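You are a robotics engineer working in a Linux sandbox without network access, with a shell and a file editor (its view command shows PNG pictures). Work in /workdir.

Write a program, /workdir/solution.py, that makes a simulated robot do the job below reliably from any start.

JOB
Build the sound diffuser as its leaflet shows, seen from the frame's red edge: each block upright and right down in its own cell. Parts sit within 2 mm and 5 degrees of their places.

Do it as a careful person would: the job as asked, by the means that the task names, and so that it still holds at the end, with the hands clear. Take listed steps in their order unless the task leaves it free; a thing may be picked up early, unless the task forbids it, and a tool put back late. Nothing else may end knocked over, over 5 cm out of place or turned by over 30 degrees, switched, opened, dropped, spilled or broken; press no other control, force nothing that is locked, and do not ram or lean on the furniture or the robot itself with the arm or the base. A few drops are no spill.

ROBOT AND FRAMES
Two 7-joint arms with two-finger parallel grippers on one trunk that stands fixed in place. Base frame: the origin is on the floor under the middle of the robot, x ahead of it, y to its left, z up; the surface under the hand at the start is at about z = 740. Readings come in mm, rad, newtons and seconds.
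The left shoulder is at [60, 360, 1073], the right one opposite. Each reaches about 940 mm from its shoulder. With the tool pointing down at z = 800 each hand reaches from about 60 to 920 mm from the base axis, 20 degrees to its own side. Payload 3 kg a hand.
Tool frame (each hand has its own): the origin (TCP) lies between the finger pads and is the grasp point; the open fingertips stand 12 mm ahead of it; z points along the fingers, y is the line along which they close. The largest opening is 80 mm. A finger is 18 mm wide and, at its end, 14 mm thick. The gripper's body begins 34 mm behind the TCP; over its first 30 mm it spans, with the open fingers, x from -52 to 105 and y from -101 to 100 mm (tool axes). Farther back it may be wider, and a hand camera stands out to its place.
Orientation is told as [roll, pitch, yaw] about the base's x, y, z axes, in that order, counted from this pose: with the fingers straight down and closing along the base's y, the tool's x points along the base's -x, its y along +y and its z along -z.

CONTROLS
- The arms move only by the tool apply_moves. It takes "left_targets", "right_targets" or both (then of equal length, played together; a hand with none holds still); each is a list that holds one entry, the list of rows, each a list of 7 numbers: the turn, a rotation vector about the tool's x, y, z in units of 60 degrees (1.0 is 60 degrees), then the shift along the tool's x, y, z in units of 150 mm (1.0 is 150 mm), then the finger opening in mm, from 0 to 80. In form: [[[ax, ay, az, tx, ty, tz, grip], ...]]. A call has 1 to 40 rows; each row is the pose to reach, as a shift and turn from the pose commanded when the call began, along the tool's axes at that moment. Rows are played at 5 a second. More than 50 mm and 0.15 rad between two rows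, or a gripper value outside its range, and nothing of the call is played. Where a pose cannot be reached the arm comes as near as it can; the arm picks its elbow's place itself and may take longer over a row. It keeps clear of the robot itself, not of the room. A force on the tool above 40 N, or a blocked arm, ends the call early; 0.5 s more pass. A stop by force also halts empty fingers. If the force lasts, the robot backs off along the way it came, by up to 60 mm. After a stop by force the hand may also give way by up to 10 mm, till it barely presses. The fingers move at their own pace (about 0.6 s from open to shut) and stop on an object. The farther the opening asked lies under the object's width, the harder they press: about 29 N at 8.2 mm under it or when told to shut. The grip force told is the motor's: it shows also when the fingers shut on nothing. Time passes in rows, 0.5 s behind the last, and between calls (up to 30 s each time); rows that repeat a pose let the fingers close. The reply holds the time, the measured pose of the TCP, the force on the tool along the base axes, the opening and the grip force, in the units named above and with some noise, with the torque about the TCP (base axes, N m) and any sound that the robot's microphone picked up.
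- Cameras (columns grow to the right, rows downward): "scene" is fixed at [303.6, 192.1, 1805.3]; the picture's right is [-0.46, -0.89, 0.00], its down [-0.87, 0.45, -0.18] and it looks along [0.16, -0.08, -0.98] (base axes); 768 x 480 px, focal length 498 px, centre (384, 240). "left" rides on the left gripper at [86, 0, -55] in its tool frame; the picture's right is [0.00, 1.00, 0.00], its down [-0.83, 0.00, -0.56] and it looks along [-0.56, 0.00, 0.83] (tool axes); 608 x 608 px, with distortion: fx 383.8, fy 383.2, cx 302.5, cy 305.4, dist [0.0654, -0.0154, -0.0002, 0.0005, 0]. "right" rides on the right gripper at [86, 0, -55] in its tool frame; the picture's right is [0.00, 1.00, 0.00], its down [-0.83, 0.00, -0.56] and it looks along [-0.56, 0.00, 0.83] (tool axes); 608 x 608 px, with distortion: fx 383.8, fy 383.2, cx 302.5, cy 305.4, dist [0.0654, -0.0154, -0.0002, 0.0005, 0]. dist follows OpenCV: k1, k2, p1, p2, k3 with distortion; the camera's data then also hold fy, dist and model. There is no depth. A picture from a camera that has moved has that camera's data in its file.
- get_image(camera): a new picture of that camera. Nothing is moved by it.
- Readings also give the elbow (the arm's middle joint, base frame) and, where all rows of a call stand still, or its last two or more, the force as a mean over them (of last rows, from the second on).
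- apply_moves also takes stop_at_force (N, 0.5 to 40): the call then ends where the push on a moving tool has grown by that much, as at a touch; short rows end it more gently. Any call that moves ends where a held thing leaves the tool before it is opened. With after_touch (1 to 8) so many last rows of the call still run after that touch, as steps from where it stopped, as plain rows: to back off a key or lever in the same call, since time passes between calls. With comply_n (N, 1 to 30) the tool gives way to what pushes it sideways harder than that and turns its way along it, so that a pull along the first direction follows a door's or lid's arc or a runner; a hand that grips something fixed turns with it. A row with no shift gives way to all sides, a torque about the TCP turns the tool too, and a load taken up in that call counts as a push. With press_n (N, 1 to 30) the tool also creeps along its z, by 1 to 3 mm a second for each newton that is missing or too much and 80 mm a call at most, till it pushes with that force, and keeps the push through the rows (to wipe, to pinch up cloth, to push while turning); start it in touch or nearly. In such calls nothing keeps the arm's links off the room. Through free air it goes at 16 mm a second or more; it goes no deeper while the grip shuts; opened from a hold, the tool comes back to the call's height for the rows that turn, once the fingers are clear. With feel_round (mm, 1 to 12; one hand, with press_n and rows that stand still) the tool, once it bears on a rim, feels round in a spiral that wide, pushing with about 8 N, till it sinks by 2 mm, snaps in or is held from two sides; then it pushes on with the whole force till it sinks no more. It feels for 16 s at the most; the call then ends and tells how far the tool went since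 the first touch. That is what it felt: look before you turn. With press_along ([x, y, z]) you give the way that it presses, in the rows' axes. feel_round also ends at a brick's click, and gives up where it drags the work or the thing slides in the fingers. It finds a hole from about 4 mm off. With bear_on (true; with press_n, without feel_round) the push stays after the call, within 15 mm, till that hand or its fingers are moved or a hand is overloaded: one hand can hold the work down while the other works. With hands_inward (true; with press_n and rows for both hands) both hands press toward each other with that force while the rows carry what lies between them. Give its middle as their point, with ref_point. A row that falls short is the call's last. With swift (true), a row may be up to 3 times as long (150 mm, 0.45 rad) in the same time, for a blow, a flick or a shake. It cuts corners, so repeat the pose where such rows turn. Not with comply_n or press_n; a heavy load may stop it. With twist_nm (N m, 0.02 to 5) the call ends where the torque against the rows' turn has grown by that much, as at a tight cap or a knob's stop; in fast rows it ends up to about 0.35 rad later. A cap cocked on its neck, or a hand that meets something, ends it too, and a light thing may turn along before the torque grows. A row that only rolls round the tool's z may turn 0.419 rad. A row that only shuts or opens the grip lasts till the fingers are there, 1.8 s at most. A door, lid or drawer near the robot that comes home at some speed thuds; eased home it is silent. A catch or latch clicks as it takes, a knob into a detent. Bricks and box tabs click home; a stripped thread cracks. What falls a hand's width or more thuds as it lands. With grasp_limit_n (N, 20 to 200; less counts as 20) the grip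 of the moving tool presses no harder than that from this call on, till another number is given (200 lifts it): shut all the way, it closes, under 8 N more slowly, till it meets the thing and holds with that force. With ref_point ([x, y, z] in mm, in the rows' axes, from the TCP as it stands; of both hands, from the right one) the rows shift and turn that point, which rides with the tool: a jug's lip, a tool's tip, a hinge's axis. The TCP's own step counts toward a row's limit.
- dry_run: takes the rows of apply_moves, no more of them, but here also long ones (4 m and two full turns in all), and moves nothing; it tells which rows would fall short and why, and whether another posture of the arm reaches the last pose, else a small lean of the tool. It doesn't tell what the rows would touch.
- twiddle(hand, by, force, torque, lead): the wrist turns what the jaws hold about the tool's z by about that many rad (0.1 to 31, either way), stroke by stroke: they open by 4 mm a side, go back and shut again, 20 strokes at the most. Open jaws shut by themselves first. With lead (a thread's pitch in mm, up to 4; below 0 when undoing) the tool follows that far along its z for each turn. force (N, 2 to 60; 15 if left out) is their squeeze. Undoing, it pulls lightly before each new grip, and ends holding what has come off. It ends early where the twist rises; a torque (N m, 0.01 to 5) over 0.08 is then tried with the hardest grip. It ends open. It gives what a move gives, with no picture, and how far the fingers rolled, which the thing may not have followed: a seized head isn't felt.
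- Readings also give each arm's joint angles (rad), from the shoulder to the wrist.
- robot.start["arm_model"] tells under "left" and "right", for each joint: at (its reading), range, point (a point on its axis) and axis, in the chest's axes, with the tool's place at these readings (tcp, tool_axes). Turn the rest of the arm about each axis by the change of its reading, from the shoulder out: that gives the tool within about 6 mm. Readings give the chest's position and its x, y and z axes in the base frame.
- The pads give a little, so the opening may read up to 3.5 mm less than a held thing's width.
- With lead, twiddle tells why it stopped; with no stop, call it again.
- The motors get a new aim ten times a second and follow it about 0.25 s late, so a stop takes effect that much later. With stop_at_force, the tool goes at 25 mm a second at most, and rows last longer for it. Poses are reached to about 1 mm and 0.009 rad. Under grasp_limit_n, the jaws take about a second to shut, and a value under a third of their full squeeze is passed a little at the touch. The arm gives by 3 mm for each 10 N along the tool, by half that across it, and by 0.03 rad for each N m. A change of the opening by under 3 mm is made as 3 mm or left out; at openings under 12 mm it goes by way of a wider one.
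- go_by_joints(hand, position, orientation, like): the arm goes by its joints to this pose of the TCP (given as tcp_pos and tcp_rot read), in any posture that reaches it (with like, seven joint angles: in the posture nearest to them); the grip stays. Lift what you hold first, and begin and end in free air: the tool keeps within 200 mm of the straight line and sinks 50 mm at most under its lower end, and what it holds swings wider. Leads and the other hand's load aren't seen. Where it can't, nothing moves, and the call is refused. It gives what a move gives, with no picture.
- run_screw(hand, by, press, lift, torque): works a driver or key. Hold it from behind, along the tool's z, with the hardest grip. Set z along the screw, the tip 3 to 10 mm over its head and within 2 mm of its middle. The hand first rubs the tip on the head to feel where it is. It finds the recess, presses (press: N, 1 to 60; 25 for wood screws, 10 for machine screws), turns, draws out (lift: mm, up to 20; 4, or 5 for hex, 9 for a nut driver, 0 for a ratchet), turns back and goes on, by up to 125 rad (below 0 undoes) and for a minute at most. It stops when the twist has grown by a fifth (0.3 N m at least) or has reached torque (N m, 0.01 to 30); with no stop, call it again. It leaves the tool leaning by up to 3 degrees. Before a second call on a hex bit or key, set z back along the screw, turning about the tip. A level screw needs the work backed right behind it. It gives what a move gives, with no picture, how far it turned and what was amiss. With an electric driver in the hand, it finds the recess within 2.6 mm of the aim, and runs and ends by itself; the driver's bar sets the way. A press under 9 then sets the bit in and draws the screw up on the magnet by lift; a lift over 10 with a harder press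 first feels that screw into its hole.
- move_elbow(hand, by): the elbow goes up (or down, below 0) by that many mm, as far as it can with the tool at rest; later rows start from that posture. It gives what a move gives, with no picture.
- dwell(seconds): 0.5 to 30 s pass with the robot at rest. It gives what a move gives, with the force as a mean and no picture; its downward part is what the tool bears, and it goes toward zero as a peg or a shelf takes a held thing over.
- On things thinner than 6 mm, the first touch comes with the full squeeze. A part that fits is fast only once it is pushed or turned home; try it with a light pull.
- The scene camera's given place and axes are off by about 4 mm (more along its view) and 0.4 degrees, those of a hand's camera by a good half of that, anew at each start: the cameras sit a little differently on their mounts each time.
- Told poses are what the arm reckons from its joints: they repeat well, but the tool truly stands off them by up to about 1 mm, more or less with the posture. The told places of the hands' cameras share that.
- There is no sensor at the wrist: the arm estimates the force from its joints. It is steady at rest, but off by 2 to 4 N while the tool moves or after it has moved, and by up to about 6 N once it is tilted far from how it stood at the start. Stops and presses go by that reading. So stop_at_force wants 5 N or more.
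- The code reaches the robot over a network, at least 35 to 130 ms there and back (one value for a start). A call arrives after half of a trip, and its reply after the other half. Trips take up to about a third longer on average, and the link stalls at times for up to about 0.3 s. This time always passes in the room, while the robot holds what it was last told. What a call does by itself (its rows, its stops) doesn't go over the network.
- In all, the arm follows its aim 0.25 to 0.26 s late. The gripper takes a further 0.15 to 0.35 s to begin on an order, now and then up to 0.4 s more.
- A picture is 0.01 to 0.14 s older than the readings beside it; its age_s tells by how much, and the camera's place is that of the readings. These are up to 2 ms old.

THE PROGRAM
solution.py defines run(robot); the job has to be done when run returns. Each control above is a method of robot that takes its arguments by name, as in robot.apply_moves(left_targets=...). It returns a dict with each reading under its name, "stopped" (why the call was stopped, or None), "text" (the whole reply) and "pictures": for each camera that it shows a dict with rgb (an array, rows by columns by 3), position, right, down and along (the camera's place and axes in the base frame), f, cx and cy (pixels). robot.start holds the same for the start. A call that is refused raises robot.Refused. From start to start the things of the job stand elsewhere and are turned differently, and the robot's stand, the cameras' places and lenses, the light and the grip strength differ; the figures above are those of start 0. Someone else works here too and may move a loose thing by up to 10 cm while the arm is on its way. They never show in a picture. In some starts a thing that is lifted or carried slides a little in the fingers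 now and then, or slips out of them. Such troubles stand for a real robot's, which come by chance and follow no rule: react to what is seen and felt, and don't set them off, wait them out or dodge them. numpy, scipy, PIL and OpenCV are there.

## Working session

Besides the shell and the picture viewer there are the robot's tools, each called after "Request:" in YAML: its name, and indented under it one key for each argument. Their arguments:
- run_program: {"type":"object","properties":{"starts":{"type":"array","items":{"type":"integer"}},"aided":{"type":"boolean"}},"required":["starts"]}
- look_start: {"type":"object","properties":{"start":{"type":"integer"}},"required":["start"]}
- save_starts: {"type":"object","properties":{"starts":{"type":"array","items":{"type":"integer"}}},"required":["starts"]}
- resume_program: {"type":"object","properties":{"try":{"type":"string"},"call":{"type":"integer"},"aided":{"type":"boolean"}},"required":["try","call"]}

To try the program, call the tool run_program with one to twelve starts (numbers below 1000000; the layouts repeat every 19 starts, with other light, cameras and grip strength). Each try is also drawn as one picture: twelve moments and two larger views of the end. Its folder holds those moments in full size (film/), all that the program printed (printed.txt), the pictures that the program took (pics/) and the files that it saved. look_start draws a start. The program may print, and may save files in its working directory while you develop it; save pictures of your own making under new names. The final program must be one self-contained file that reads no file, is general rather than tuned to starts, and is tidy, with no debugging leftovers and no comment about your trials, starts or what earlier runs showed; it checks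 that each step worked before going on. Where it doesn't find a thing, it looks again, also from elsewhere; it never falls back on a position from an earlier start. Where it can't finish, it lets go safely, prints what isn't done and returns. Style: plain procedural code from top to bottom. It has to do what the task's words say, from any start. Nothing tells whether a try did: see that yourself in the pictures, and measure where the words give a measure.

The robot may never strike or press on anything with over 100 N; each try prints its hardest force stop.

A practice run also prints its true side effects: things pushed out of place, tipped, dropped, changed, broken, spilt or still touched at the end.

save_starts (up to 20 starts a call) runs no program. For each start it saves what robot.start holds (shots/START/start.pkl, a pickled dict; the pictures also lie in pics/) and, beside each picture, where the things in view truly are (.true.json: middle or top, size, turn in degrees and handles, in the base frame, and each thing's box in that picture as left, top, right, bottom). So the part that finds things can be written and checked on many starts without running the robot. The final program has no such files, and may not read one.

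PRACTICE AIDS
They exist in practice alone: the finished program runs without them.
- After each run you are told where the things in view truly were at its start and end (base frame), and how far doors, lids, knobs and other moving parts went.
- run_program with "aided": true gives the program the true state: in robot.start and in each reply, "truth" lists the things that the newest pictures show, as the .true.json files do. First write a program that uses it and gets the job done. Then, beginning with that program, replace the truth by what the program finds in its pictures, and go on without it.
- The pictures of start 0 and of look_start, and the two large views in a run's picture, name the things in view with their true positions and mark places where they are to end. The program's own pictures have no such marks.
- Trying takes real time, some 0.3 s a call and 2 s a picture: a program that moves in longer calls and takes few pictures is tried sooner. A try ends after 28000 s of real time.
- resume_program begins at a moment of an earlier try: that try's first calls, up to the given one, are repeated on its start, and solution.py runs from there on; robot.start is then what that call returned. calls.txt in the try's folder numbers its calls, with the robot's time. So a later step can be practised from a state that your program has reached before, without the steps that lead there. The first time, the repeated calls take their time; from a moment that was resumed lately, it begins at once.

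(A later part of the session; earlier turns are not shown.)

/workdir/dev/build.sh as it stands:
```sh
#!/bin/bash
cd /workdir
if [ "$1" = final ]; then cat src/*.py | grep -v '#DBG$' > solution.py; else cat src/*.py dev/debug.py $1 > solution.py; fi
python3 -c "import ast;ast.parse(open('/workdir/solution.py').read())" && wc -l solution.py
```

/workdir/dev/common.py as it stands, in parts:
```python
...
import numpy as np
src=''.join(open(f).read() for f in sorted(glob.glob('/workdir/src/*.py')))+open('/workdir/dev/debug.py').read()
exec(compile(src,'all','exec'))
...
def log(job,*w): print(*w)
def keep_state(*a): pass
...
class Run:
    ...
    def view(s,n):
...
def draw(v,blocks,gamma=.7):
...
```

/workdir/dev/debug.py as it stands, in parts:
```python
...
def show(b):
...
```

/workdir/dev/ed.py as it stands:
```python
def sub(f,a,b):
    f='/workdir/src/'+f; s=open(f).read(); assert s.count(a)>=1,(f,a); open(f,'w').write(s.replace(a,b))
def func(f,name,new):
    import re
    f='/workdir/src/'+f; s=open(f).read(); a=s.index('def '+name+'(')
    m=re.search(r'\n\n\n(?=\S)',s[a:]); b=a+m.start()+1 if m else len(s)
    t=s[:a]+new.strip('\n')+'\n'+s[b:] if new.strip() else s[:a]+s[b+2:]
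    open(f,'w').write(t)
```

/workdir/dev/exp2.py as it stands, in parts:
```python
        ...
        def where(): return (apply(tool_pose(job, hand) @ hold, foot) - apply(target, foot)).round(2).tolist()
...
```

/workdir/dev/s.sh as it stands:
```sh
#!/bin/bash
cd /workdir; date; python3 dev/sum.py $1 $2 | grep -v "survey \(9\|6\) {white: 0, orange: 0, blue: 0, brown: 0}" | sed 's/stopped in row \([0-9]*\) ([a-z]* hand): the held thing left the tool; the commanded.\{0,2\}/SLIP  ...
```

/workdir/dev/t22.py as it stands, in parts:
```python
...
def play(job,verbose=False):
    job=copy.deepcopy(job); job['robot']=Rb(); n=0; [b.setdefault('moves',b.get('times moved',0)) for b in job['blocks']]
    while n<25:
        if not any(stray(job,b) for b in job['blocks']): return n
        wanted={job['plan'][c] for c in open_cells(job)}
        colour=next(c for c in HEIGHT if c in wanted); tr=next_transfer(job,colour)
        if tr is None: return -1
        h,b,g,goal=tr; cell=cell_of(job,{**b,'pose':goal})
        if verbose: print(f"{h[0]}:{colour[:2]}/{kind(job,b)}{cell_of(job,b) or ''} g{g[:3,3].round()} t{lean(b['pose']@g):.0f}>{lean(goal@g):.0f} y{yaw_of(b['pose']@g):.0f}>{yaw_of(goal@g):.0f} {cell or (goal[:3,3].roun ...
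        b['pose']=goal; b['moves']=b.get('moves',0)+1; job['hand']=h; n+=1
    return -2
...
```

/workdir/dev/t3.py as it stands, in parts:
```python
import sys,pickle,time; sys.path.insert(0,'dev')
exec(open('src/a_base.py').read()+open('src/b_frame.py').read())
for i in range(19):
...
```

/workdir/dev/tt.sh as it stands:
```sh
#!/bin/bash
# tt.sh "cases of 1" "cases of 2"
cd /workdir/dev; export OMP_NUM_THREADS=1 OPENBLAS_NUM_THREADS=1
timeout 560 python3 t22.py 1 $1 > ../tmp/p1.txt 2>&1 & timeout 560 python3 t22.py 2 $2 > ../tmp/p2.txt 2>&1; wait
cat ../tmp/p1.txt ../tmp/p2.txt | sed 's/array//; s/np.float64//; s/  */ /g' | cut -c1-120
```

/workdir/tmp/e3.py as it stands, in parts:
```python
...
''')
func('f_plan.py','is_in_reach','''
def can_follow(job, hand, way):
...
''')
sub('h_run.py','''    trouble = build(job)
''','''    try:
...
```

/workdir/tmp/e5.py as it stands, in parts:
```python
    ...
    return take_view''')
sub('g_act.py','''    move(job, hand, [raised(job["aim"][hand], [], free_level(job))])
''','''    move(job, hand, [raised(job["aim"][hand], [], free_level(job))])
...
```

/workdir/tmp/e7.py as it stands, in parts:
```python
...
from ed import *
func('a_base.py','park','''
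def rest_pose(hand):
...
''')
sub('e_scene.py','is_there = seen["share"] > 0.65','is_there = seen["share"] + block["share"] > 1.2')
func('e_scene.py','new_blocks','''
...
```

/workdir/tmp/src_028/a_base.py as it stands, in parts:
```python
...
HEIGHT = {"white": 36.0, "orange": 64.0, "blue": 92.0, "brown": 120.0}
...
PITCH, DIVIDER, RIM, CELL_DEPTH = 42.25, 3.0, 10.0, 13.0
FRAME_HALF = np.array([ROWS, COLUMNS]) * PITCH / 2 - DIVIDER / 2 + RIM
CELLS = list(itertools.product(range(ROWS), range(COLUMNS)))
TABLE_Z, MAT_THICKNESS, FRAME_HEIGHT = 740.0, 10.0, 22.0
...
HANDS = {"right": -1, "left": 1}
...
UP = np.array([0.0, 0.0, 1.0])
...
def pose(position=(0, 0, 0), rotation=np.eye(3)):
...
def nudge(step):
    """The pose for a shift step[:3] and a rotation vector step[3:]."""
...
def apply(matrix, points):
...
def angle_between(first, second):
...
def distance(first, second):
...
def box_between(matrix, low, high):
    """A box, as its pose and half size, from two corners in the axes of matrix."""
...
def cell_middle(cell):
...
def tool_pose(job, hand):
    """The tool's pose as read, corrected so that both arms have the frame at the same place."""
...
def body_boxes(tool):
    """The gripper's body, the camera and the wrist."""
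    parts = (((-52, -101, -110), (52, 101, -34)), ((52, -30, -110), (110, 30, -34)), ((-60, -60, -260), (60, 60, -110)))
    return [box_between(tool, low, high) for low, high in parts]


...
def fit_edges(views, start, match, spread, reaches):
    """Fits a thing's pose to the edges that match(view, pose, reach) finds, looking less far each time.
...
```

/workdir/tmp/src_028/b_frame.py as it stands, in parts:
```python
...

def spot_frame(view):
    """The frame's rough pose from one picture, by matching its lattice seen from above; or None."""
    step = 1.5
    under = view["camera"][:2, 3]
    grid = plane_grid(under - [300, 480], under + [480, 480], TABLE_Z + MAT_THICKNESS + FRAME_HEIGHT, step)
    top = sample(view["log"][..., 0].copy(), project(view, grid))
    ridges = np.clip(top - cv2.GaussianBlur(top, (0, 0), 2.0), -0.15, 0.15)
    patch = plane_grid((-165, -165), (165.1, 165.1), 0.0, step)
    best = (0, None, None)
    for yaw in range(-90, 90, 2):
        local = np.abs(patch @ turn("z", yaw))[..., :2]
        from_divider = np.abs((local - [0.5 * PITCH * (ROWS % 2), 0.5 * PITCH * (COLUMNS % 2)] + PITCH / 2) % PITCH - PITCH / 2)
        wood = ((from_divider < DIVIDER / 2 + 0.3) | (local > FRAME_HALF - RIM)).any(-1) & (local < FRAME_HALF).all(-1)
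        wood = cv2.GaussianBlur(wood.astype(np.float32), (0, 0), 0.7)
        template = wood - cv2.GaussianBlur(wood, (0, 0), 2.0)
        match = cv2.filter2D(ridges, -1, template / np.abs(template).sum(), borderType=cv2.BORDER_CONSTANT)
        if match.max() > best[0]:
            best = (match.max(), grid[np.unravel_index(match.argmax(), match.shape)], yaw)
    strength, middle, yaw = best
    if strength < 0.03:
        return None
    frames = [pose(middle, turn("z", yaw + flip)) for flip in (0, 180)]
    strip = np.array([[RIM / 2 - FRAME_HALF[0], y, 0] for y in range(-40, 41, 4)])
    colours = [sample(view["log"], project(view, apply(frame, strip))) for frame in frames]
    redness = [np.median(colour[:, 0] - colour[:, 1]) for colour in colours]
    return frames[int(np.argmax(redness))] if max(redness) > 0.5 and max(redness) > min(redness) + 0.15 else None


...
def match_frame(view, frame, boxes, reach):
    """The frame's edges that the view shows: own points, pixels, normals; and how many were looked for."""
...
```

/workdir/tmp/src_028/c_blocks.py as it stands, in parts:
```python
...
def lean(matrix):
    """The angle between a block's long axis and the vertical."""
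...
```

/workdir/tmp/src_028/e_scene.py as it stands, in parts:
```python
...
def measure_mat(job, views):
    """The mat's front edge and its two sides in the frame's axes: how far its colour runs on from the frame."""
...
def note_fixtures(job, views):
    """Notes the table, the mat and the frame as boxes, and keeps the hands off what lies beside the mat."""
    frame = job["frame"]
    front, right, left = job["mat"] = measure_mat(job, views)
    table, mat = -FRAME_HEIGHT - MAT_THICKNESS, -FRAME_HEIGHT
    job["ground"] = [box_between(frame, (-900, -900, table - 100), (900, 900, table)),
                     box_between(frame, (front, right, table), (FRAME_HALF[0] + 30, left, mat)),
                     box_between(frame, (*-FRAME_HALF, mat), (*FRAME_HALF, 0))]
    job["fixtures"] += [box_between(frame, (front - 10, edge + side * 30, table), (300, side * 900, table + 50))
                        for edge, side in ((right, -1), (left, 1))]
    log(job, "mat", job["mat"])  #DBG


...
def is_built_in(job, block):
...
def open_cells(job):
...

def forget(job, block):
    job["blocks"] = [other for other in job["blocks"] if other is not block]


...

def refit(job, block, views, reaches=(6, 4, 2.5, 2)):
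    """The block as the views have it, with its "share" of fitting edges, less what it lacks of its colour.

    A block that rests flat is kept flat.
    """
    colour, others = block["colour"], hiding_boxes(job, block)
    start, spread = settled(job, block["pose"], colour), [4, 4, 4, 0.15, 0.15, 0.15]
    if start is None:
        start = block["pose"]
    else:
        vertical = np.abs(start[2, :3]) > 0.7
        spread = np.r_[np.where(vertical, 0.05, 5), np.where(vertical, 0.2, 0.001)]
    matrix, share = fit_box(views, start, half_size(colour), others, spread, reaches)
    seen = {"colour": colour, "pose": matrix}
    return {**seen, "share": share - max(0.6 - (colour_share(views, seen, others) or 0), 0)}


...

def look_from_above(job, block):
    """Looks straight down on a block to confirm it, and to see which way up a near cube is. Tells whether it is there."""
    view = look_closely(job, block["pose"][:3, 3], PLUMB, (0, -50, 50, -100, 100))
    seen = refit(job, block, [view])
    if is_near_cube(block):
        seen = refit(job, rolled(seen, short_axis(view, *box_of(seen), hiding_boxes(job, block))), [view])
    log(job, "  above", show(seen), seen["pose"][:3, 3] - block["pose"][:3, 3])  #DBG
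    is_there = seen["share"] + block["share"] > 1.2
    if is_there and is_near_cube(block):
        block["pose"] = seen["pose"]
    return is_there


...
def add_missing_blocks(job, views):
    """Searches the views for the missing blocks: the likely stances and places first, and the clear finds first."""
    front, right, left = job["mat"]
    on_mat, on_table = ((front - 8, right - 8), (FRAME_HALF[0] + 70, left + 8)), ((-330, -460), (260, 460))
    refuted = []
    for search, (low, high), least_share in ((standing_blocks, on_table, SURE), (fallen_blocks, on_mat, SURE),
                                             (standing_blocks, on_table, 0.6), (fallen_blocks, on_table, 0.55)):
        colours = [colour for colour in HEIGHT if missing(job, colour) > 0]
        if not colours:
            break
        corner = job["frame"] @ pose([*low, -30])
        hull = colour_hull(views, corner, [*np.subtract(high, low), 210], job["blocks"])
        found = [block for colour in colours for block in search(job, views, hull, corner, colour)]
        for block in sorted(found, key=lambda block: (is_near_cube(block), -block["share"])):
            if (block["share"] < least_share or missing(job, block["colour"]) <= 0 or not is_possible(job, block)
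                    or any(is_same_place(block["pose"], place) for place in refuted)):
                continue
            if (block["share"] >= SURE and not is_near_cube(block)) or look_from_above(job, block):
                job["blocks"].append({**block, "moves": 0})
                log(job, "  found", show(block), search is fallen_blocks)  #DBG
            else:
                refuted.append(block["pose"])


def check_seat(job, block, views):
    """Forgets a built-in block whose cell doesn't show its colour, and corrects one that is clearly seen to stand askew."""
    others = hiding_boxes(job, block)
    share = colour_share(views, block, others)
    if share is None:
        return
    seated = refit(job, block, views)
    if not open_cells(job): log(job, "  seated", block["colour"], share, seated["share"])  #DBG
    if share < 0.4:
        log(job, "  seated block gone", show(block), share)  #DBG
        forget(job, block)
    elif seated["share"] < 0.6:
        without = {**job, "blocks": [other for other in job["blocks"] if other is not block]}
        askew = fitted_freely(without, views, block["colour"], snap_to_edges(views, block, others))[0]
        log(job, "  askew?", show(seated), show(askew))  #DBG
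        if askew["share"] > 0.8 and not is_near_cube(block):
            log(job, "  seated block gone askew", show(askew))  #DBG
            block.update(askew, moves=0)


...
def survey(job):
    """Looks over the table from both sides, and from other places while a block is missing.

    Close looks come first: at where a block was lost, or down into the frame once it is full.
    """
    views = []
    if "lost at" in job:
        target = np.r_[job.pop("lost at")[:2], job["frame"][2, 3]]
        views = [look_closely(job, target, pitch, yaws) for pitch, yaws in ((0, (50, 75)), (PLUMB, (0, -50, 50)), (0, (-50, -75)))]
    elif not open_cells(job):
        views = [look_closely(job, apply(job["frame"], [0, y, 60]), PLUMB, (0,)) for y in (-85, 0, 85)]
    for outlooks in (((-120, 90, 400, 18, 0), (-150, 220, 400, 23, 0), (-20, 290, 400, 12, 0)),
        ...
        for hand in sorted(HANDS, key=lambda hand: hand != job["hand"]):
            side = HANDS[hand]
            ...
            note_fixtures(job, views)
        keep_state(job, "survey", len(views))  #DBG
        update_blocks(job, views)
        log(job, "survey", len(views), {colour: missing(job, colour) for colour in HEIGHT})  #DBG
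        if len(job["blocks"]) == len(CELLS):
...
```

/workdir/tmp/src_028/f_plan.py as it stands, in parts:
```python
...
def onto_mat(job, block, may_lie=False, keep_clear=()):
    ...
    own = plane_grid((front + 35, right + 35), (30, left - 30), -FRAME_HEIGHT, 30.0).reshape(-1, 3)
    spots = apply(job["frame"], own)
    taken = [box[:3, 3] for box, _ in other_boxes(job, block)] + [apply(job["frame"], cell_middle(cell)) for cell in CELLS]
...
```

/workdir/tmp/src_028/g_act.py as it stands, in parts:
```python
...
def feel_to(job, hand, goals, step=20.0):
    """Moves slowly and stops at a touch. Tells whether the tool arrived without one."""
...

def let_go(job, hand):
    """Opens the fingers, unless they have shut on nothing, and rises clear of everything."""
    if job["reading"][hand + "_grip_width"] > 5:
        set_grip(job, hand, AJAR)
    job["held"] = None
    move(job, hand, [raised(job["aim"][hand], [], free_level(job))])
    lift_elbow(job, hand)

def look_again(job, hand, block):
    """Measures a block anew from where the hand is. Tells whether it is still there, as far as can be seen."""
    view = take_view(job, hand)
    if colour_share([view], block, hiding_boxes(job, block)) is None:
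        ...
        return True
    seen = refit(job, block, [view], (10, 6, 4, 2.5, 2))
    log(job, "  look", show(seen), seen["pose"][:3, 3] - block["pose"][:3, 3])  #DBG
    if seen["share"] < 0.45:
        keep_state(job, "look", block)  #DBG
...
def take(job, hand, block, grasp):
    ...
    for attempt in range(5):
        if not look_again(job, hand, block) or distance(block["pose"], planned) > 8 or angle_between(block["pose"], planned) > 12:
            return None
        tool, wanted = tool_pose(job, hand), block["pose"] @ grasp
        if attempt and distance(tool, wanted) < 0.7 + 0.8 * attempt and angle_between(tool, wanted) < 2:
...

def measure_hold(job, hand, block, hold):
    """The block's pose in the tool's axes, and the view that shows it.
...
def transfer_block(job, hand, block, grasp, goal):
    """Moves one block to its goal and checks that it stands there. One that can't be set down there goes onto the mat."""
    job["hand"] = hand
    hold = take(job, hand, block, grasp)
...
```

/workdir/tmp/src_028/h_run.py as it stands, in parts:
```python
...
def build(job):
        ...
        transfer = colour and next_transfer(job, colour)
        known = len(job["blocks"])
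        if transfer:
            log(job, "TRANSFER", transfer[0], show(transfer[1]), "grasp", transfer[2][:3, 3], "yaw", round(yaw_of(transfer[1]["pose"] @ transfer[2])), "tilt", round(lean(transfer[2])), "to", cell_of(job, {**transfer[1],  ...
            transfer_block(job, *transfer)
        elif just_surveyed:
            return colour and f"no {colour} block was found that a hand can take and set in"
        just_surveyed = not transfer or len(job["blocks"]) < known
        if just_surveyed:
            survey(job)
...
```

```bash
cd /workdir/dev && cat > /tmp/e1.py <<'E'
import sys; sys.path.insert(0,'/workdir/dev')
from ed import *
sub('a_base.py','''    """The gripper's body, the camera and the wrist."""
    parts = (((-52, -101, -110), (52, 101, -34)), ((52, -30, -110), (110, 30, -34)), ((-60, -60, -260), (60, 60, -110)))
''','''    """The gripper's body, the camera, the flange, and the wrist with its housings on whichever side they may be."""
    parts = (((-52, -101, -110), (52, 101, -34)), ((52, -30, -110), (110, 30, -34)),
             ((-60, -60, -150), (60, 60, -110)), ((-120, -120, -260), (120, 120, -150)))
''')
sub('g_act.py','''def measure_hold(''','''def loosen(job, hand, block):
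    """Rights a held block that leans in a cell: wedged there, it would take the frame up with it."""
    axis = block["pose"][:3, 2] * np.sign(block["pose"][2, 2])
    foot = block["pose"][:3, 3] - axis * HEIGHT[block["colour"]] / 2
    middles = apply(job["frame"], [cell_middle(cell) - CELL_DEPTH / 2 * UP for cell in CELLS])
    if 3 < lean(block["pose"]) < 30 and np.linalg.norm(middles - foot, axis=1).min() < 9:
        log(job, "  FRAME loosen", show(block))  #DBG
        feel_to(job, hand, [nudge([*foot, *np.cross(axis, UP)]) @ pose(-foot) @ job["aim"][hand]], 3.0)


def measure_hold(''')
sub('g_act.py','''    """Moves one block to its goal and checks that it stands there. One that can't be set down there goes onto the mat."""
''','''    """Moves one block to its goal, or failing that onto the mat. Tells whether the table is then as expected."""
''')
sub('g_act.py','''        let_go(job, hand)
        return
    job["held"], origin = block, block["pose"]
    for _ in range(4):
''','''        let_go(job, hand)
        return is_known(job, block)
    job["held"], origin = block, block["pose"]
    loosen(job, hand, block)
    for attempt in range(4):
''')
sub('g_act.py','''        forget(job, block)
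        return
    let_go''','''        forget(job, block)
        return False
    let_go''')
sub('g_act.py','''        look_from_above(job, block)
''','''        look_from_above(job, block)
    return is_known(job, block) and attempt == 0
''')
sub('h_run.py','''        known = len(job["blocks"])
        if transfer:
''','''        if not transfer and just_surveyed:
            return colour and f"no {colour} block was found that a hand can take and set in"
        if transfer:  #DBG
''')
sub('h_run.py','''            transfer_block(job, *transfer)
        elif just_surveyed:
            return colour and f"no {colour} block was found that a hand can take and set in"
        just_surveyed = not transfer or len(job["blocks"]) < known
''','''        just_surveyed = not (transfer and transfer_block(job, *transfer))
''')
sub('e_scene.py','''def forget(job, block):''','''def is_known(job, block):
    return any(other is block for other in job["blocks"])


def forget(job, block):''')
sub('e_scene.py','''    frame = job["frame"]
    front, right, left = job["mat"] = measure_mat(job, views)
''','''    frame = job["mat axes"] = job["frame"]
    front, right, left = job["mat"] = measure_mat(job, views)
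''')
sub('e_scene.py','''corner = job["frame"] @ pose([*low, -30])''','''corner = job["mat axes"] @ pose([*low, -30])''')
sub('f_plan.py','''spots = apply(job["frame"], own)''','''spots = apply(job["mat axes"], own)''')
sub('e_scene.py','''def check_seat(''','''def follow_frame(job, views):
    """Measures the frame anew. If it has been pushed, the blocks in its cells have gone along."""
    old, built = job["frame"], [block for block in job["blocks"] if is_built_in(job, block)]

    def match(view, placed, reach):
        return match_frame(view, placed, [(placed @ np.linalg.inv(old) @ box, half) for box, half in map(box_of, built)], reach)

    for guess in itertools.chain([old], map(spot_frame, views[-6:] if open_cells(job) else [])):
        if guess is None:
            continue
        frame, share = fit_edges(views, pose([*guess[:2, 3], old[2, 3]], guess[:3, :3]), match,
                                 [20, 20, 0.001, 1e-5, 1e-5, 0.2], (20, 14, 9, 6, 4, 2.5, 2))
        log(job, "  FRAME" if share < 0.5 or distance(frame, old) + 2 * angle_between(frame, old) > 1.5 else "  still", share, frame[:3, 3] - old[:3, 3], angle_between(frame, old))  #DBG
        if share < 0.4:
            continue
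        if distance(frame, old) + 2 * angle_between(frame, old) > 1.5:
            job["frame"], job["ground"][2] = frame, frame_box(frame)
            for block in built:
                block["pose"] = frame @ np.linalg.inv(old) @ block["pose"]
        return


def check_seat(''')
sub('e_scene.py','''                     box_between(frame, (front, right, table), (FRAME_HALF[0] + 30, left, mat)),
                     box_between(frame, (*-FRAME_HALF, mat), (*FRAME_HALF, 0))]''','''                     box_between(frame, (front, right, table), (FRAME_HALF[0] + 30, left, mat)), frame_box(frame)]''')
sub('b_frame.py','''def spot_frame(''','''def frame_box(frame):
    return box_between(frame, (*-FRAME_HALF, -FRAME_HEIGHT), (*FRAME_HALF, 0))


def spot_frame(''')
sub('e_scene.py','''        keep_state(job, "survey", len(views))  #DBG
''','''        keep_state(job, "survey", len(views))  #DBG
        follow_frame(job, views)
''')
E
python3 /tmp/e1.py && sed -i "s/job=copy.deepcopy(job); /job=copy.deepcopy(job); job['mat axes']=job['frame']; /" t22.py && cat > t31.py <<'E'
from common import *
for a in sys.argv[1:]:
    R=Run(a); S=[s for s in R.states if s[0]=='survey']
    for tag,n,job,more in S:
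        ns=[k for k in sorted(R.rec) if k<=n][-more[0]:]; V=[R.view(k) for k in ns]; t=time.time()
        print(a,n,len(V),len(open_cells(job)),end=' '); follow_frame(job,V)
E
export OMP_NUM_THREADS=1; (timeout 500 python3 t31.py 027_start6 027_start9 > ../tmp/p1.txt 2>&1 & timeout 500 python3 t31.py 027_start1 018_start13 018_start14 018_start15 018_start0 > ../tmp/p2.txt 2>&1; wait); cat ../tmp/p1.txt ../tmp/p2.txt | sed 's/\(\.[0-9][0-9]\)[0-9]*/\1/g' | cut -c1-100
```

```text
027_start6 17 6 18   still 0.93 [ 0.09  0.31 -0.  ] 0.01
027_start6 32 9 18   still 0.94 [-0.04 -0.03  0.  ] 0.01
027_start6 54 9 16   still 0.88 [ 0.01  0.45 -0.  ] 0.03
027_start6 66 9 16   still 0.85 [-0.18  0.16  0.  ] 0.01
027_start6 110 9 12   still 0.89 [ 0.1 -0.1 -0. ] 0.03
027_start6 121 9 12   still 0.86 [ 0.01  0.09 -0.  ] 0.02
027_start6 134 6 12   still 0.91 [-0.18  0.19 -0.  ] 0.00
027_start6 197 9 3   still 0.85 [-0.39  0.17 -0.  ] 0.11
027_start6 204 6 4   still 0.77 [-0.2   0.21 -0.  ] 0.00
027_start6 216 6 4   FRAME 0.88 [-1.   11.29 -0.  ] 0.40
027_start6 228 6 8   FRAME 0.71 [-0.86 11.05 -0.  ] 0.41
027_start6 604 9 12   FRAME 0.79 [ 1.16 10.75  0.  ] 0.45
027_start9 17 6 18   still 0.90 [-0.27  0.07  0.  ] 0.03
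027_start9 64 9 14   still 0.95 [-0.06 -0.    0.  ] 0.01
027_start9 75 9 14   still 0.86 [-0.03 -0.05  0.  ] 0.03
027_start9 106 9 10   still 0.87 [-0.69 -0.24 -0.  ] 0.11
027_start9 122 9 9   still 0.95 [0.04 0.46 0.  ] 0.10
027_start9 154 9 6   still 0.87 [0.07 0.17 0.  ] 0.02
027_start9 165 9 5   still 0.89 [-0.32  0.47 -0.  ] 0.07
027_start9 186 9 3   still 0.95 [-0.05  0.11  0.  ] 0.16
027_start9 211 9 0   still 0.92 [-0.08 -0.06  0.  ] 0.06
027_start1 17 6 18   still 0.95 [-0.26  0.31  0.  ] 0.01
027_start1 51 9 15   still 0.89 [0.08 0.12 0.  ] 0.02
027_start1 69 9 14   still 0.88 [0.18 0.17 0.  ] 0.00
027_start1 100 9 10   still 0.94 [0.21 0.38 0.  ] 0.00
027_start1 121 9 8   still 0.94 [0.35 0.17 0.  ] 0.04
027_start1 148 9 5   still 0.93 [0.39 0.33 0.  ] 0.01
027_start1 159 9 5   still 0.90 [0.32 0.36 0.  ] 0.01
027_start1 181 9 3   still 0.95 [0.17 0.42 0.  ] 0.01
027_start1 207 9 0   still 0.95 [0.21 0.35 0.  ] 0.02
018_start13 17 6 18   still 0.97 [-0.5  -0.52  0.  ] 0.02
018_start13 44 6 15   still 0.96 [-0.48 -0.46  0.  ] 0.00
018_start13 126 6 0   still 0.97 [-0.37 -0.86  0.  ] 0.03
018_start14 17 6 18   still 0.97 [-0.51 -0.32  0.  ] 0.04
018_start14 117 6 0   still 0.95 [-0.19 -0.03  0.  ] 0.08
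018_start15 17 6 18   still 0.96 [-1.37  0.36  0.  ] 0.02
018_start15 60 6 13   still 0.96 [-0.92  0.37  0.  ] 0.02
018_start15 119 6 3   still 0.93 [-1.17  0.22  0.  ] 0.05
018_start15 137 6 1   still 0.96 [-0.8   0.45  0.  ] 0.00
018_start15 154 6 0   still 0.95 [-1.15  0.29  0.  ] 0.06
018_start0 17 6 18   still 0.96 [-0.45  0.05  0.  ] 0.00
018_start0 34 6 17   still 0.96 [-0.45 -0.09  0.  ] 0.01
018_start0 126 6 3   still 0.92 [-0.24  0.23  0.  ] 0.00
018_start0 144 6 1   still 0.97 [-0.29  0.1   0.  ] 0.02
018_start0 155 6 0   still 0.98 [-0.43  0.09  0.  ] 0.03
```

```bash
cd /workdir/dev && sed -i 's/angle_between(frame, old) > 1.5/angle_between(frame, old) > 2.5/g' ../src/e_scene.py && cat > tt2.sh <<'E'
#!/bin/bash
cd /workdir/dev; export OMP_NUM_THREADS=1 OPENBLAS_NUM_THREADS=1
timeout 1700 python3 t22.py 1 > ../tmp/p1.txt 2>&1 & timeout 1700 python3 t22.py 2 > ../tmp/p2.txt 2>&1; wait
cat ../tmp/p1.txt ../tmp/p2.txt | sed 's/array//; s/np.float64//; s/  */ /g' | cut -c1-160
E
chmod +x tt2.sh; ./tt2.sh
```

```text
77 start12 19 -1 [('brmtilt86', [117.0, -137.0, -6.0])] 0s
144 start13 16 -1 [('brmtilt84', [126.0, 42.0, 1.0])] 0s
145 start13 16 -1 [('brmtilt89', [137.0, 41.0, -8.0])] 0s
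182 start14 6 -1 [('ormtilt89', [28.0, 155.0, 5.0])] 1s
198 start14 10 -1 [('blmtilt85', [104.0, -122.0, -2.0])] 1s
206 start14 12 -1 [('blmtilt88', [114.0, -79.0, -5.0])] 0s
212 start14 14 -1 [('brmtilt89', [103.0, 6.0, 4.0])] 2s
287 _start7 14 -1 [('brmflat90', [156.0, 55.0, -13.0])] 2s
294 _start7 16 -1 [('brmtilt87', [122.0, -122.0, -7.0])] 1s
295 _start7 16 -1 [('brmtilt85', [112.0, -149.0, -5.0])] 1s
255 [(-1, 10), (1, 128), (2, 36), (3, 18), (4, 25), (5, 19), (6, 13), (7, 1), (8, 4), (11, 1)] 77 144 145 182 198 206 212 287 294 295
69 start15 17 -1 [('brmtilt89', [134.0, 28.0, -8.0])] 0s
71 start15 17 -1 [('brmtilt89', [124.0, -1.0, -8.0])] 0s
116 _start3 10 -1 [('blmtilt88', [116.0, -209.0, -7.0])] 3s
147 _start3 17 -1 [('brmtilt87', [0.0, -339.0, -7.0]), ('brmflat90', [136.0, -209.0, -13.0])] 3s
192 _start9 10 -1 [('blFtilt86', [0.0, -32.0, 53.0])] 10s
193 _start9 10 -1 [('blFtilt85', [0.0, -33.0, 53.0])] 10s
206 _start9 13 -1 [('blmflat90', [131.0, 78.0, -13.0])] 0s
208 _start9 14 -1 [('blmtilt89', [127.0, 37.0, -6.0])] 1s
213 _start9 15 -1 [('brmtilt87', [109.0, -155.0, -4.0])] 0s
275 start10 11 -1 [('blFtilt86', [-1.0, -29.0, 55.0])] 0s
280 start10 13 -1 [('blmtilt82', [121.0, 116.0, -0.0])] 1s
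282 start10 13 -1 [('blFtilt81', [37.0, 137.0, 23.0]), ('brmtilt15', [44.0, 216.0, 41.0])] 18s
284 start10 14 -1 [('brmtilt70', [108.0, 48.0, 13.0])] 0s
262 [(-1, 13), (1, 146), (2, 39), (3, 14), (4, 18), (5, 14), (6, 13), (7, 4), (9, 1)] 69 71 116 147 192 193 206 208 213 275 280 282 284
```

```bash
cd /workdir/dev && cp ../src/a_base.py /tmp/a_new.py && sed -i 's/((-120, -120, -260), (120, 120, -150))/((-60, -60, -260), (60, 60, -150))/' ../src/a_base.py && ./tt.sh "77 144 145 182 198 206 212 287 294 295" "69 71 116 147 192 193 206 208 213 275 280 282 284" | grep -v "^[rl]:" ; cp /tmp/a_new.py ../src/a_base.py
```

```text
77 start12 19 -1 [('brmtilt86', [117.0, -137.0, -6.0])] 0s
144 start13 16 -1 [('brmtilt84', [126.0, 42.0, 1.0])] 0s
145 start13 16 -1 [('brmtilt89', [137.0, 41.0, -8.0])] 1s
182 start14 6 -1 [('ormtilt89', [28.0, 155.0, 5.0])] 1s
198 start14 10 -1 [('blmtilt85', [104.0, -122.0, -2.0])] 1s
206 start14 12 -1 [('blmtilt88', [114.0, -79.0, -5.0])] 0s
212 start14 14 -1 [('brmtilt89', [103.0, 6.0, 4.0])] 2s
287 _start7 14 -1 [('brmflat90', [156.0, 55.0, -13.0])] 2s
294 _start7 16 -1 [('brmtilt87', [122.0, -122.0, -7.0])] 1s
295 _start7 16 -1 [('brmtilt85', [112.0, -149.0, -5.0])] 1s
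255 [(-1, 10)] 77 144 145 182 198 206 212 287 294 295
69 start15 17 -1 [('brmtilt89', [134.0, 28.0, -8.0])] 0s
71 start15 17 -1 [('brmtilt89', [124.0, -1.0, -8.0])] 1s
116 _start3 10 -1 [('blmtilt88', [116.0, -209.0, -7.0])] 3s
147 _start3 17 -1 [('brmtilt87', [0.0, -339.0, -7.0]), ('brmflat90', [136.0, -209.0, -13.0])] 2s
192 _start9 10 -1 [('blFtilt86', [0.0, -32.0, 53.0])] 11s
193 _start9 10 -1 [('blFtilt85', [0.0, -33.0, 53.0])] 11s
206 _start9 13 -1 [('blmflat90', [131.0, 78.0, -13.0])] 0s
208 _start9 14 -1 [('blmtilt89', [127.0, 37.0, -6.0])] 1s
213 _start9 15 -1 [('brmtilt87', [109.0, -155.0, -4.0])] 0s
275 start10 11 -1 [('blFtilt86', [-1.0, -29.0, 55.0])] 0s
280 start10 13 -1 [('blmtilt82', [121.0, 116.0, -0.0])] 1s
282 start10 13 -1 [('blFtilt81', [37.0, 137.0, 23.0]), ('brmtilt15', [44.0, 216.0, 41.0])] 18s
284 start10 14 -1 [('brmtilt70', [108.0, 48.0, 13.0])] 0s
262 [(-1, 13)] 69 71 116 147 192 193 206 208 213 275 280 282 284
```

```bash
cd /workdir && cat > dev/exp6.py <<'E'

RUN, TAG, N = "027_start6", "truth", 204
def find_frame(job):
    with open(f"/workdir/runs/{RUN}/states.pkl", "rb") as f:
        while True:
            tag, n, old, more = pickle.load(f)
            if tag == TAG and n == N: break
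    job.update({k: v for k, v in old.items() if k not in ("count", "aim", "grip")})
    job.setdefault("mat axes", job["frame"])
    job["aim"] = {hand: tool_pose(job, hand) for hand in HANDS}
    return True
def read_leaflet(job): return True
E
dev/build.sh dev/exp6.py
```

```text
1557 solution.py
```

Request:
resume_program:
  try: "027_start6"
  call: 636

```text
start 6: the program crashed; ended at 1095 s after 0 calls; force stops 0; side effects: none; picture: runs/029_start6/film.png
truly, at the start (base frame, mm): white diffuser block middle [330.0, -120.0, 768.0], turned -7.0 degrees; white diffuser block middle [317.0, -237.0, 768.0], turned -6.0 degrees; white diffuser block middle [336.0, 92.0, 768.0], turned -93.0 degrees; white diffuser block middle [368.0, -370.0, 768.0], turned 1.0 degrees; orange diffuser block middle [336.0, 18.0, 782.0], turned -87.0 degrees; orange diffuser block middle [336.0, -452.0, 782.0], turned -94.0 degrees; orange diffuser block middle [411.0, 92.0, 782.0], turned -90.0 degrees; orange diffuser block middle [427.0, -373.0, 782.0], turned -165.0 degrees; orange diffuser block middle [411.0, 18.0, 782.0], turned -94.0 degrees; blue diffuser block middle [411.0, -452.0, 796.0], turned -90.0 degrees; blue diffuser block middle [485.0, 118.0, 796.0], turned -70.0 degrees; blue diffuser block middle [486.0, -378.0, 796.0], turned -94.0 degrees; blue diffuser block middle [486.0, 18.0, 796.0], turned -90.0 degrees; blue diffuser block middle [486.0, -452.0, 796.0], turned -87.0 degrees; brown diffuser block middle [561.0, 92.0, 810.0], turned -94.0 degrees; brown diffuser block middle [561.0, -378.0, 810.0], turned -90.0 degrees
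truly, at the end (base frame, mm): white diffuser block middle [516.0, -160.0, 777.0], turned 0.0 degrees; white diffuser block middle [473.0, -201.0, 777.0], turned 0.0 degrees; white diffuser block middle [559.0, -117.0, 777.0], turned -89.0 degrees; white diffuser block middle [558.0, -286.0, 777.0], turned -90.0 degrees; orange diffuser block middle [474.0, -117.0, 791.0], turned -180.0 degrees; orange diffuser block middle [474.0, -243.0, 791.0], turned 180.0 degrees; orange diffuser block middle [518.0, -74.0, 792.0], turned 0.0 degrees; orange diffuser block middle [517.0, -285.0, 791.0], turned 180.0 degrees; orange diffuser block middle [558.0, -201.0, 791.0], turned -90.0 degrees; blue diffuser block middle [474.0, -159.0, 805.0], turned -90.0 degrees; blue diffuser block middle [559.0, -74.0, 805.0], turned -90.0 degrees; blue diffuser block middle [559.0, -244.0, 805.0], turned -90.0 degrees; blue diffuser block middle [517.0, -201.0, 805.0], turned -90.0 degrees; blue diffuser block middle [473.0, -286.0, 805.0], turned -90.0 degrees; brown diffuser block middle [482.0, -67.0, 823.0], turned -89.0 degrees; brown diffuser block middle [323.0, -43.0, 769.0], turned 0.0 degrees
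Traceback (most recent call last):
  File "solution.py", line 1515, in run
    job["mount"] = {hand: np.linalg.inv(job["aim"][hand]) @ camera_pose(robot.start["pictures"][hand]) for hand in HANDS}
                                                                        ~~~~~~~~~~~~~~~~~~~~~~~^^^^^^
KeyError: 'right'
```

```bash
cd /workdir && cat >> dev/exp6.py <<'E'
_run = run
def run(robot):
    dummy = {"position": [0, 0, 0], "right": [1, 0, 0], "down": [0, 1, 0], "along": [0, 0, 1]}
    robot.start["pictures"] = {"left": dummy, "right": dummy}
    robot.start.setdefault("arm_model", pickle.load(open("/workdir/shots/6/start.pkl", "rb"))["arm_model"])
    _run(robot)
E
dev/build.sh dev/exp6.py
```

```text
1563 solution.py
```

Request:
resume_program:
  try: "027_start6"
  call: 636

```text
start 6: the program ran to its end; ended at 1591 s after 293 calls; force stops 0; side effects: none; picture: runs/030_start6/film.png
truly, at the start (base frame, mm): white diffuser block middle [330.0, -120.0, 768.0], turned -7.0 degrees; white diffuser block middle [317.0, -237.0, 768.0], turned -6.0 degrees; white diffuser block middle [336.0, 92.0, 768.0], turned -93.0 degrees; white diffuser block middle [368.0, -370.0, 768.0], turned 1.0 degrees; orange diffuser block middle [336.0, 18.0, 782.0], turned -87.0 degrees; orange diffuser block middle [336.0, -452.0, 782.0], turned -94.0 degrees; orange diffuser block middle [411.0, 92.0, 782.0], turned -90.0 degrees; orange diffuser block middle [427.0, -373.0, 782.0], turned -165.0 degrees; orange diffuser block middle [411.0, 18.0, 782.0], turned -94.0 degrees; blue diffuser block middle [411.0, -452.0, 796.0], turned -90.0 degrees; blue diffuser block middle [485.0, 118.0, 796.0], turned -70.0 degrees; blue diffuser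 block middle [486.0, -378.0, 796.0], turned -94.0 degrees; blue diffuser block middle [486.0, 18.0, 796.0], turned -90.0 degrees; blue diffuser block middle [486.0, -452.0, 796.0], turned -87.0 degrees; brown diffuser block middle [561.0, 92.0, 810.0], turned -94.0 degrees; brown diffuser block middle [561.0, -378.0, 810.0], turned -90.0 degrees
truly, at the end (base frame, mm): white diffuser block middle [516.0, -160.0, 777.0], turned 0.0 degrees; white diffuser block middle [559.0, -116.0, 777.0], turned -89.0 degrees; white diffuser block middle [558.0, -286.0, 777.0], turned -90.0 degrees; orange diffuser block middle [474.0, -117.0, 791.0], turned -180.0 degrees; orange diffuser block middle [474.0, -243.0, 791.0], turned 180.0 degrees; orange diffuser block middle [516.0, -74.0, 791.0], turned 0.0 degrees; orange diffuser block middle [517.0, -285.0, 791.0], turned 180.0 degrees; blue diffuser block middle [474.0, -159.0, 805.0], turned -90.0 degrees; blue diffuser block middle [558.0, -74.0, 805.0], turned -90.0 degrees; blue diffuser block middle [559.0, -244.0, 805.0], turned -90.0 degrees; blue diffuser block middle [474.0, -286.0, 805.0], turned -90.0 degrees; brown diffuser block middle [517.0, -243.0, 819.0], turned -90.0 degrees; brown diffuser block middle [516.0, -117.0, 819.0], turned 90.0 degrees; brown diffuser block middle [474.0, -74.0, 819.0], turned 90.0 degrees; brown diffuser block middle [559.0, -159.0, 819.0], turned -90.0 degrees; folded teal t-shirt middle [465.0, -679.0, 769.0], turned -89.0 degrees
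The diffuser is built.
```

```bash
cd /workdir && dev/s.sh 030 40; grep -c still runs/030_start6/log.txt; dev/build.sh
```

```text
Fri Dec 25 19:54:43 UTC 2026
30_start6 transfers 11 downs 8 rim 0 weak frame fits 0
1117.7 p6 T right brown [482.3 -67.5 821.5] yaw 90 lean 12 g [ 0. 0. 49.] yaw 1 tilt 0 to (([ 410.6, -463.2, 810.6]), 0) 0
1126.9 p8 FRAME loosen brown [481.7 -67.6 823.5] yaw 89 lean 12 sh 0.95 
1145.9 p11 T left brown [517.3 -1.8 769.6] yaw 77 lean 90 g [-14. 0. -27.] yaw -13 tilt 60 to (([411.1, 106.8, 810.6]), 0) 0
1159.3 p13 look brown [518.4 2.8 769.6] yaw 82 lean 90 sh 0.54 [ 2.4 4.3 -0. ]
1161.9 p14 look brown [517.2 -3.8 769.6] yaw 75 lean 90 sh 0.46 [-1.2 -6.6 0. ]
1167.0 p16 look brown [516.1 -4.3 769.6] yaw 76 lean 90 sh 0.57 [0.2 3.6 0. ]
1190.8 p22 found brown [517.2 -2.8 767.3] yaw 78 lean 90 sh 0.87 True
1201.7 p22 T left brown [517.2 -2.8 767.3] yaw 78 lean 90 g [-19. 0. -27.] yaw -12 tilt 60 to (([411.1, 106.8, 810.6]), 0) 0
1215.0 p24 look brown [518.4 1.1 769.6] yaw 83 lean 90 sh 0.48 [ 2.9 4. -0. ]
1217.5 p25 look brown [517.1 -5.2 769.6] yaw 76 lean 90 sh 0.37 [-1.2 -6.2 0. ]
1237.5 p31 found brown [517. -3.5 769.6] yaw 78 lean 90 sh 0.87 True
1248.7 p31 T left brown [517. -3.5 769.6] yaw 78 lean 90 g [-19. 0. -27.] yaw -12 tilt 60 to (([411.1, 106.8, 810.6]), 0) 0
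1261.9 p33 look brown [516.8 -6.6 769.6] yaw 74 lean 90 sh 0.46 [ 1.2 -3.8 -0. ]
1263.1 p34 look brown [515.8 -10.8 769.6] yaw 69 lean 90 sh 0.59 [-1. -4.2 0. ]
1265.6 p35 look brown [516.7 -8. 769.6] yaw 72 lean 90 sh 0.41 [0.8 2.8 0. ]
1287.0 p41 survey 6 {white: 0, orange: 0, blue: 0, brown: 1}
1331.2 p49 found brown [516.5 -5.5 769.6] yaw 79 lean 90 sh 0.81 True
1331.2 p49 survey 14 {white: 0, orange: 0, blue: 0, brown: 0}
1331.2 p49 T left brown [516.5 -5.5 769.6] yaw 79 lean 90 g [-19. 0. -56.] yaw -11 tilt 75 to (([441.1, 106.7, 769.6]), 90) -90
1365.7 p52 hold 0.61 SLID 0.96 0 0 [-2.1 0.2 2. ] [-0.3 -0.2 -0.5]
1435.0 p64 T left brown [322.5 -42.5 769.6] yaw 90 lean 90 g [ -7. -0. -27.] yaw -90 tilt 45 to (([320.9, -13.2, 810.6]), 0) 0
1458.5 p67 hold 0.56 SLID 1.0 0 0 [-0.6 -0.4 2.5] [-0. -0.4 -0.2]
1502.6 p74 T right brown [440.1 106.1 769.6] yaw 90 lean 90 g [-19. 0. 0.] yaw 90 tilt 60 to (([ 320.8, -133.2, 810.6]), 0) 90
1516.0 p77 look brown [438.9 103.6 769.6] yaw 0 lean 90 sh 0.51 [-0.5 -0. 0. ]
1523.9 p78 hold 0.67 SLID 0.85 0 0 [-0.1 0.1 0.7] [ 0.1 0.1 -0.6]
6
1545 solution.py
```

```bash
cd /workdir/dev && cat > t32.py <<'E'
from common import *
R=Run('030_start6'); print(len(R.files))
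job=R.job(13); b=[b for b in job['blocks'] if b['colour']=='brown' and abs(b['pose'][0,3]-517)<5 and lean(b['pose'])>80][0]
ims=[]
for n in (12,13,14,15,16,23,24,25,32,33):
    v=R.view(n)
    print(n,*[f"| {s['pose'][:2,3]-b['pose'][:2,3]} {s['share']:.2f}" for s in [refit(job,b,[v],r) for r in ((3,2),(6,4,2.5,2),(10,6,4,2.5,2))]])
    if n in (12,13,14): ims.append(draw(v,[b],.5))
cv2.imwrite('../tmp/a.png',cv2.resize(np.hstack(ims),None,fx=.8,fy=.8))
E
OMP_NUM_THREADS=1 python3 t32.py
```

```text
94
12 | [-0.01  0.  ] 0.93 | [-0.01  0.  ] 0.93 | [-0.01  0.  ] 0.93
13 | [1.09 1.6 ] 0.50 | [ 1.33 -2.  ] 0.68 | [2.36 4.34] 0.54
14 | [ 0.16 -0.36] 0.50 | [ 0.73 -3.31] 0.50 | [-0.32 -5.32] 0.54
15 | [0.42 0.94] 0.54 | [ 1.56 -1.51] 0.64 | [-0.11 -6.09] 0.57
16 | [0.43 1.95] 0.43 | [ 0.45 -0.97] 0.54 | [ 0.29 -1.57] 0.54
23 | [-0.33 -0.61] 0.64 | [-0.56 -1.39] 0.87 | [-0.56 -1.39] 0.87
24 | [ 0.62 -1.15] 0.31 | [1.53 3.14] 0.53 | [1.09 3.42] 0.36
25 | [0.69 2.58] 0.55 | [0.82 2.62] 0.62 | [0.83 2.63] 0.61
32 | [-0.18 -0.48] 0.58 | [-0.39 -1.23] 0.89 | [-0.39 -1.23] 0.89
33 | [ 0.48 -0.43] 0.29 | [1.69 3.21] 0.41 | [0.8  3.92] 0.44
```

View /workdir/tmp/a.png

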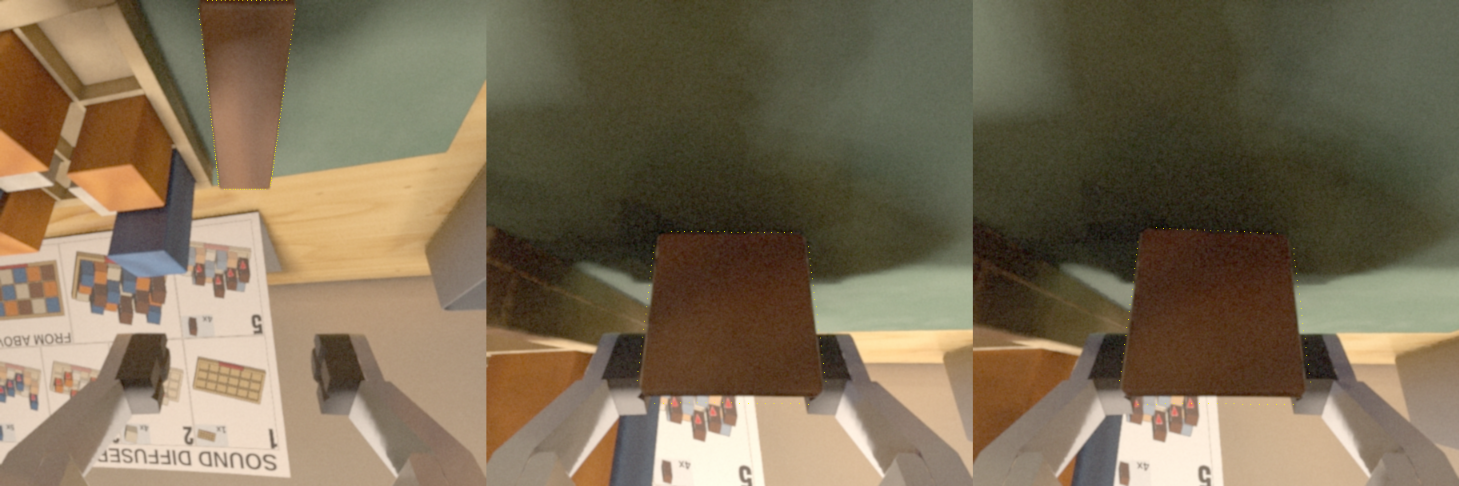

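```bash
cd /workdir/dev && python3 - <<'E'
from ed import *
sub('e_scene.py','''def refit(job, block, views, reaches=(6, 4, 2.5, 2)):''','''def refit(job, block, views, reaches=(6, 4, 2.5, 2), turning=0.2):''')
sub('e_scene.py','''    A block that rests flat is kept flat.
''','''    It may turn by about that many rad, but a block that rests flat is kept flat.
''')
sub('e_scene.py','''[4, 4, 4, 0.15, 0.15, 0.15]''','''[4] * 3 + [0.75 * turning] * 3''')
sub('e_scene.py','''np.where(vertical, 0.2, 0.001)]''','''np.where(vertical, turning, 0.001)]''')
E
cat > t32.py <<'E'
from common import *
R=Run('030_start6')
job=R.job(13); b=[b for b in job['blocks'] if b['colour']=='brown' and abs(b['pose'][0,3]-517)<5 and lean(b['pose'])>80][0]
def f(s,b): return f"| {s['pose'][:2,3]-b['pose'][:2,3]} {angle_between(s['pose'],b['pose']):.1f} {s['share']:.2f}"
for n in (13,14,15,16,24,25,33):
    v=R.view(n)
    print(n,*[f(refit(job,b,[v],(10,6,4,2.5,2),t),b) for t in (.2,.01,.005,.002)])
R=Run('018_start14')
L=[l.split() for l in open(R.dir+'/log.txt') if ' grip ' in l]
for l in L[::2]:
    n=int(l[1][1:]); job=R.job(n); v=R.view(n); b=min(job['blocks'],key=lambda b:distance(b['pose'],v['tool']))
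    print(n,*[f(refit(job,b,[v],(10,6,4,2.5,2),t),b) for t in (.2,.01,.005,.002)])
E
OMP_NUM_THREADS=1 python3 t32.py
```

```text
13 | [2.36 4.34] 5.1 0.54 | [ 1.78 -0.36] 0.0 0.57 | [ 1.79 -0.36] 0.0 0.57 | [ 1.79 -0.36] 0.0 0.57
14 | [-0.32 -5.32] 5.4 0.54 | [ 1.85 -0.61] 0.0 0.46 | [ 1.85 -0.6 ] 0.0 0.46 | [ 1.85 -0.59] 0.0 0.46
15 | [-0.11 -6.09] 6.3 0.57 | [ 1.75 -0.47] 0.1 0.64 | [ 1.74 -0.51] 0.0 0.68 | [ 1.75 -0.52] 0.0 0.64
16 | [ 0.29 -1.57] 0.2 0.54 | [ 0.31 -1.42] 0.0 0.46 | [ 0.31 -1.41] 0.0 0.46 | [ 0.31 -1.41] 0.0 0.46
24 | [1.09 3.42] 5.5 0.36 | [ 0.49 -1.47] 0.2 0.33 | [ 0.44 -1.6 ] 0.1 0.33 | [ 0.4  -1.63] 0.0 0.34
25 | [0.83 2.63] 2.1 0.61 | [0.76 1.88] 1.1 0.57 | [0.61 1.19] 0.3 0.48 | [0.57 1.02] 0.0 0.43
33 | [0.8  3.92] 5.4 0.44 | [ 0.31 -0.92] 0.2 0.24 | [ 0.46 -1.2 ] 0.0 0.29 | [ 0.32 -1.2 ] 0.0 0.30
23 | [0.61 0.  ] 0.2 0.88 | [ 0.6 -0. ] 0.1 0.88 | [ 0.6 -0. ] 0.1 0.88 | [ 0.6 -0. ] 0.0 0.88
33 | [0.21 0.24] 0.2 0.90 | [0.21 0.26] 0.1 0.90 | [0.21 0.27] 0.0 0.88 | [0.21 0.27] 0.0 0.90
43 | [ 0.48 -0.13] 0.3 0.93 | [ 0.49 -0.15] 0.1 0.93 | [ 0.47 -0.18] 0.0 0.95 | [ 0.47 -0.2 ] 0.0 0.95
53 | [0.66 0.15] 0.7 0.95 | [0.66 0.21] 0.2 0.95 | [0.66 0.23] 0.1 0.93 | [0.66 0.24] 0.0 0.93
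63 | [ 0.26 -0.05] 0.2 0.98 | [ 0.23 -0.04] 0.1 0.98 | [ 0.22 -0.04] 0.0 0.98 | [ 0.22 -0.04] 0.0 0.98
73 | [-0.22  0.33] 0.1 0.93 | [-0.22  0.32] 0.1 0.90 | [-0.23  0.32] 0.0 0.90 | [-0.23  0.31] 0.0 0.90
83 | [ 0.32 -0.13] 0.9 0.87 | [0.27 0.07] 0.1 0.85 | [0.27 0.09] 0.0 0.85 | [0.28 0.09] 0.0 0.83
93 | [0. 0.] 0.3 0.84 | [-0.    0.05] 0.0 0.86 | [-0.02  0.07] 0.0 0.86 | [-0.02  0.08] 0.0 0.87
103 | [0.03 0.38] 0.4 0.95 | [0.02 0.31] 0.0 0.94 | [0.02 0.3 ] 0.0 0.94 | [0.02 0.3 ] 0.0 0.94
```

```bash
cd /workdir/dev && python3 - <<'E'
from ed import *
sub('g_act.py','''def look_again(job, hand, block):
    """Measures a block anew from where the hand is. Tells whether it is still there, as far as can be seen."""
''','''def look_again(job, hand, block, is_between_fingers=False):
    """Measures a block anew from where the hand is. Tells whether it is still there, as far as can be seen.

    Between the fingers only one face of it may show, which tells little of how it is turned.
    """
''')
sub('g_act.py','''    seen = refit(job, block, [view], (10, 6, 4, 2.5, 2))
''','''    turning, least_share = (0.01, 0.25) if is_between_fingers else (0.2, 0.45)
    seen = refit(job, block, [view], (10, 6, 4, 2.5, 2), turning)
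''')
sub('g_act.py','''seen["share"] < 0.45:''','''seen["share"] < least_share:''')
sub('g_act.py','''        if not look_again(job, hand, block) or distance(block["pose"], planned) > 8 or angle_between(block["pose"], planned) > 12:
            return None
''','''        if not look_again(job, hand, block, attempt > 0):
            return None
        if distance(block["pose"], planned) > 8 or angle_between(block["pose"], planned) > 12:
            return None
''')
E
cd ..; dev/build.sh
```

```text
1551 solution.py
```

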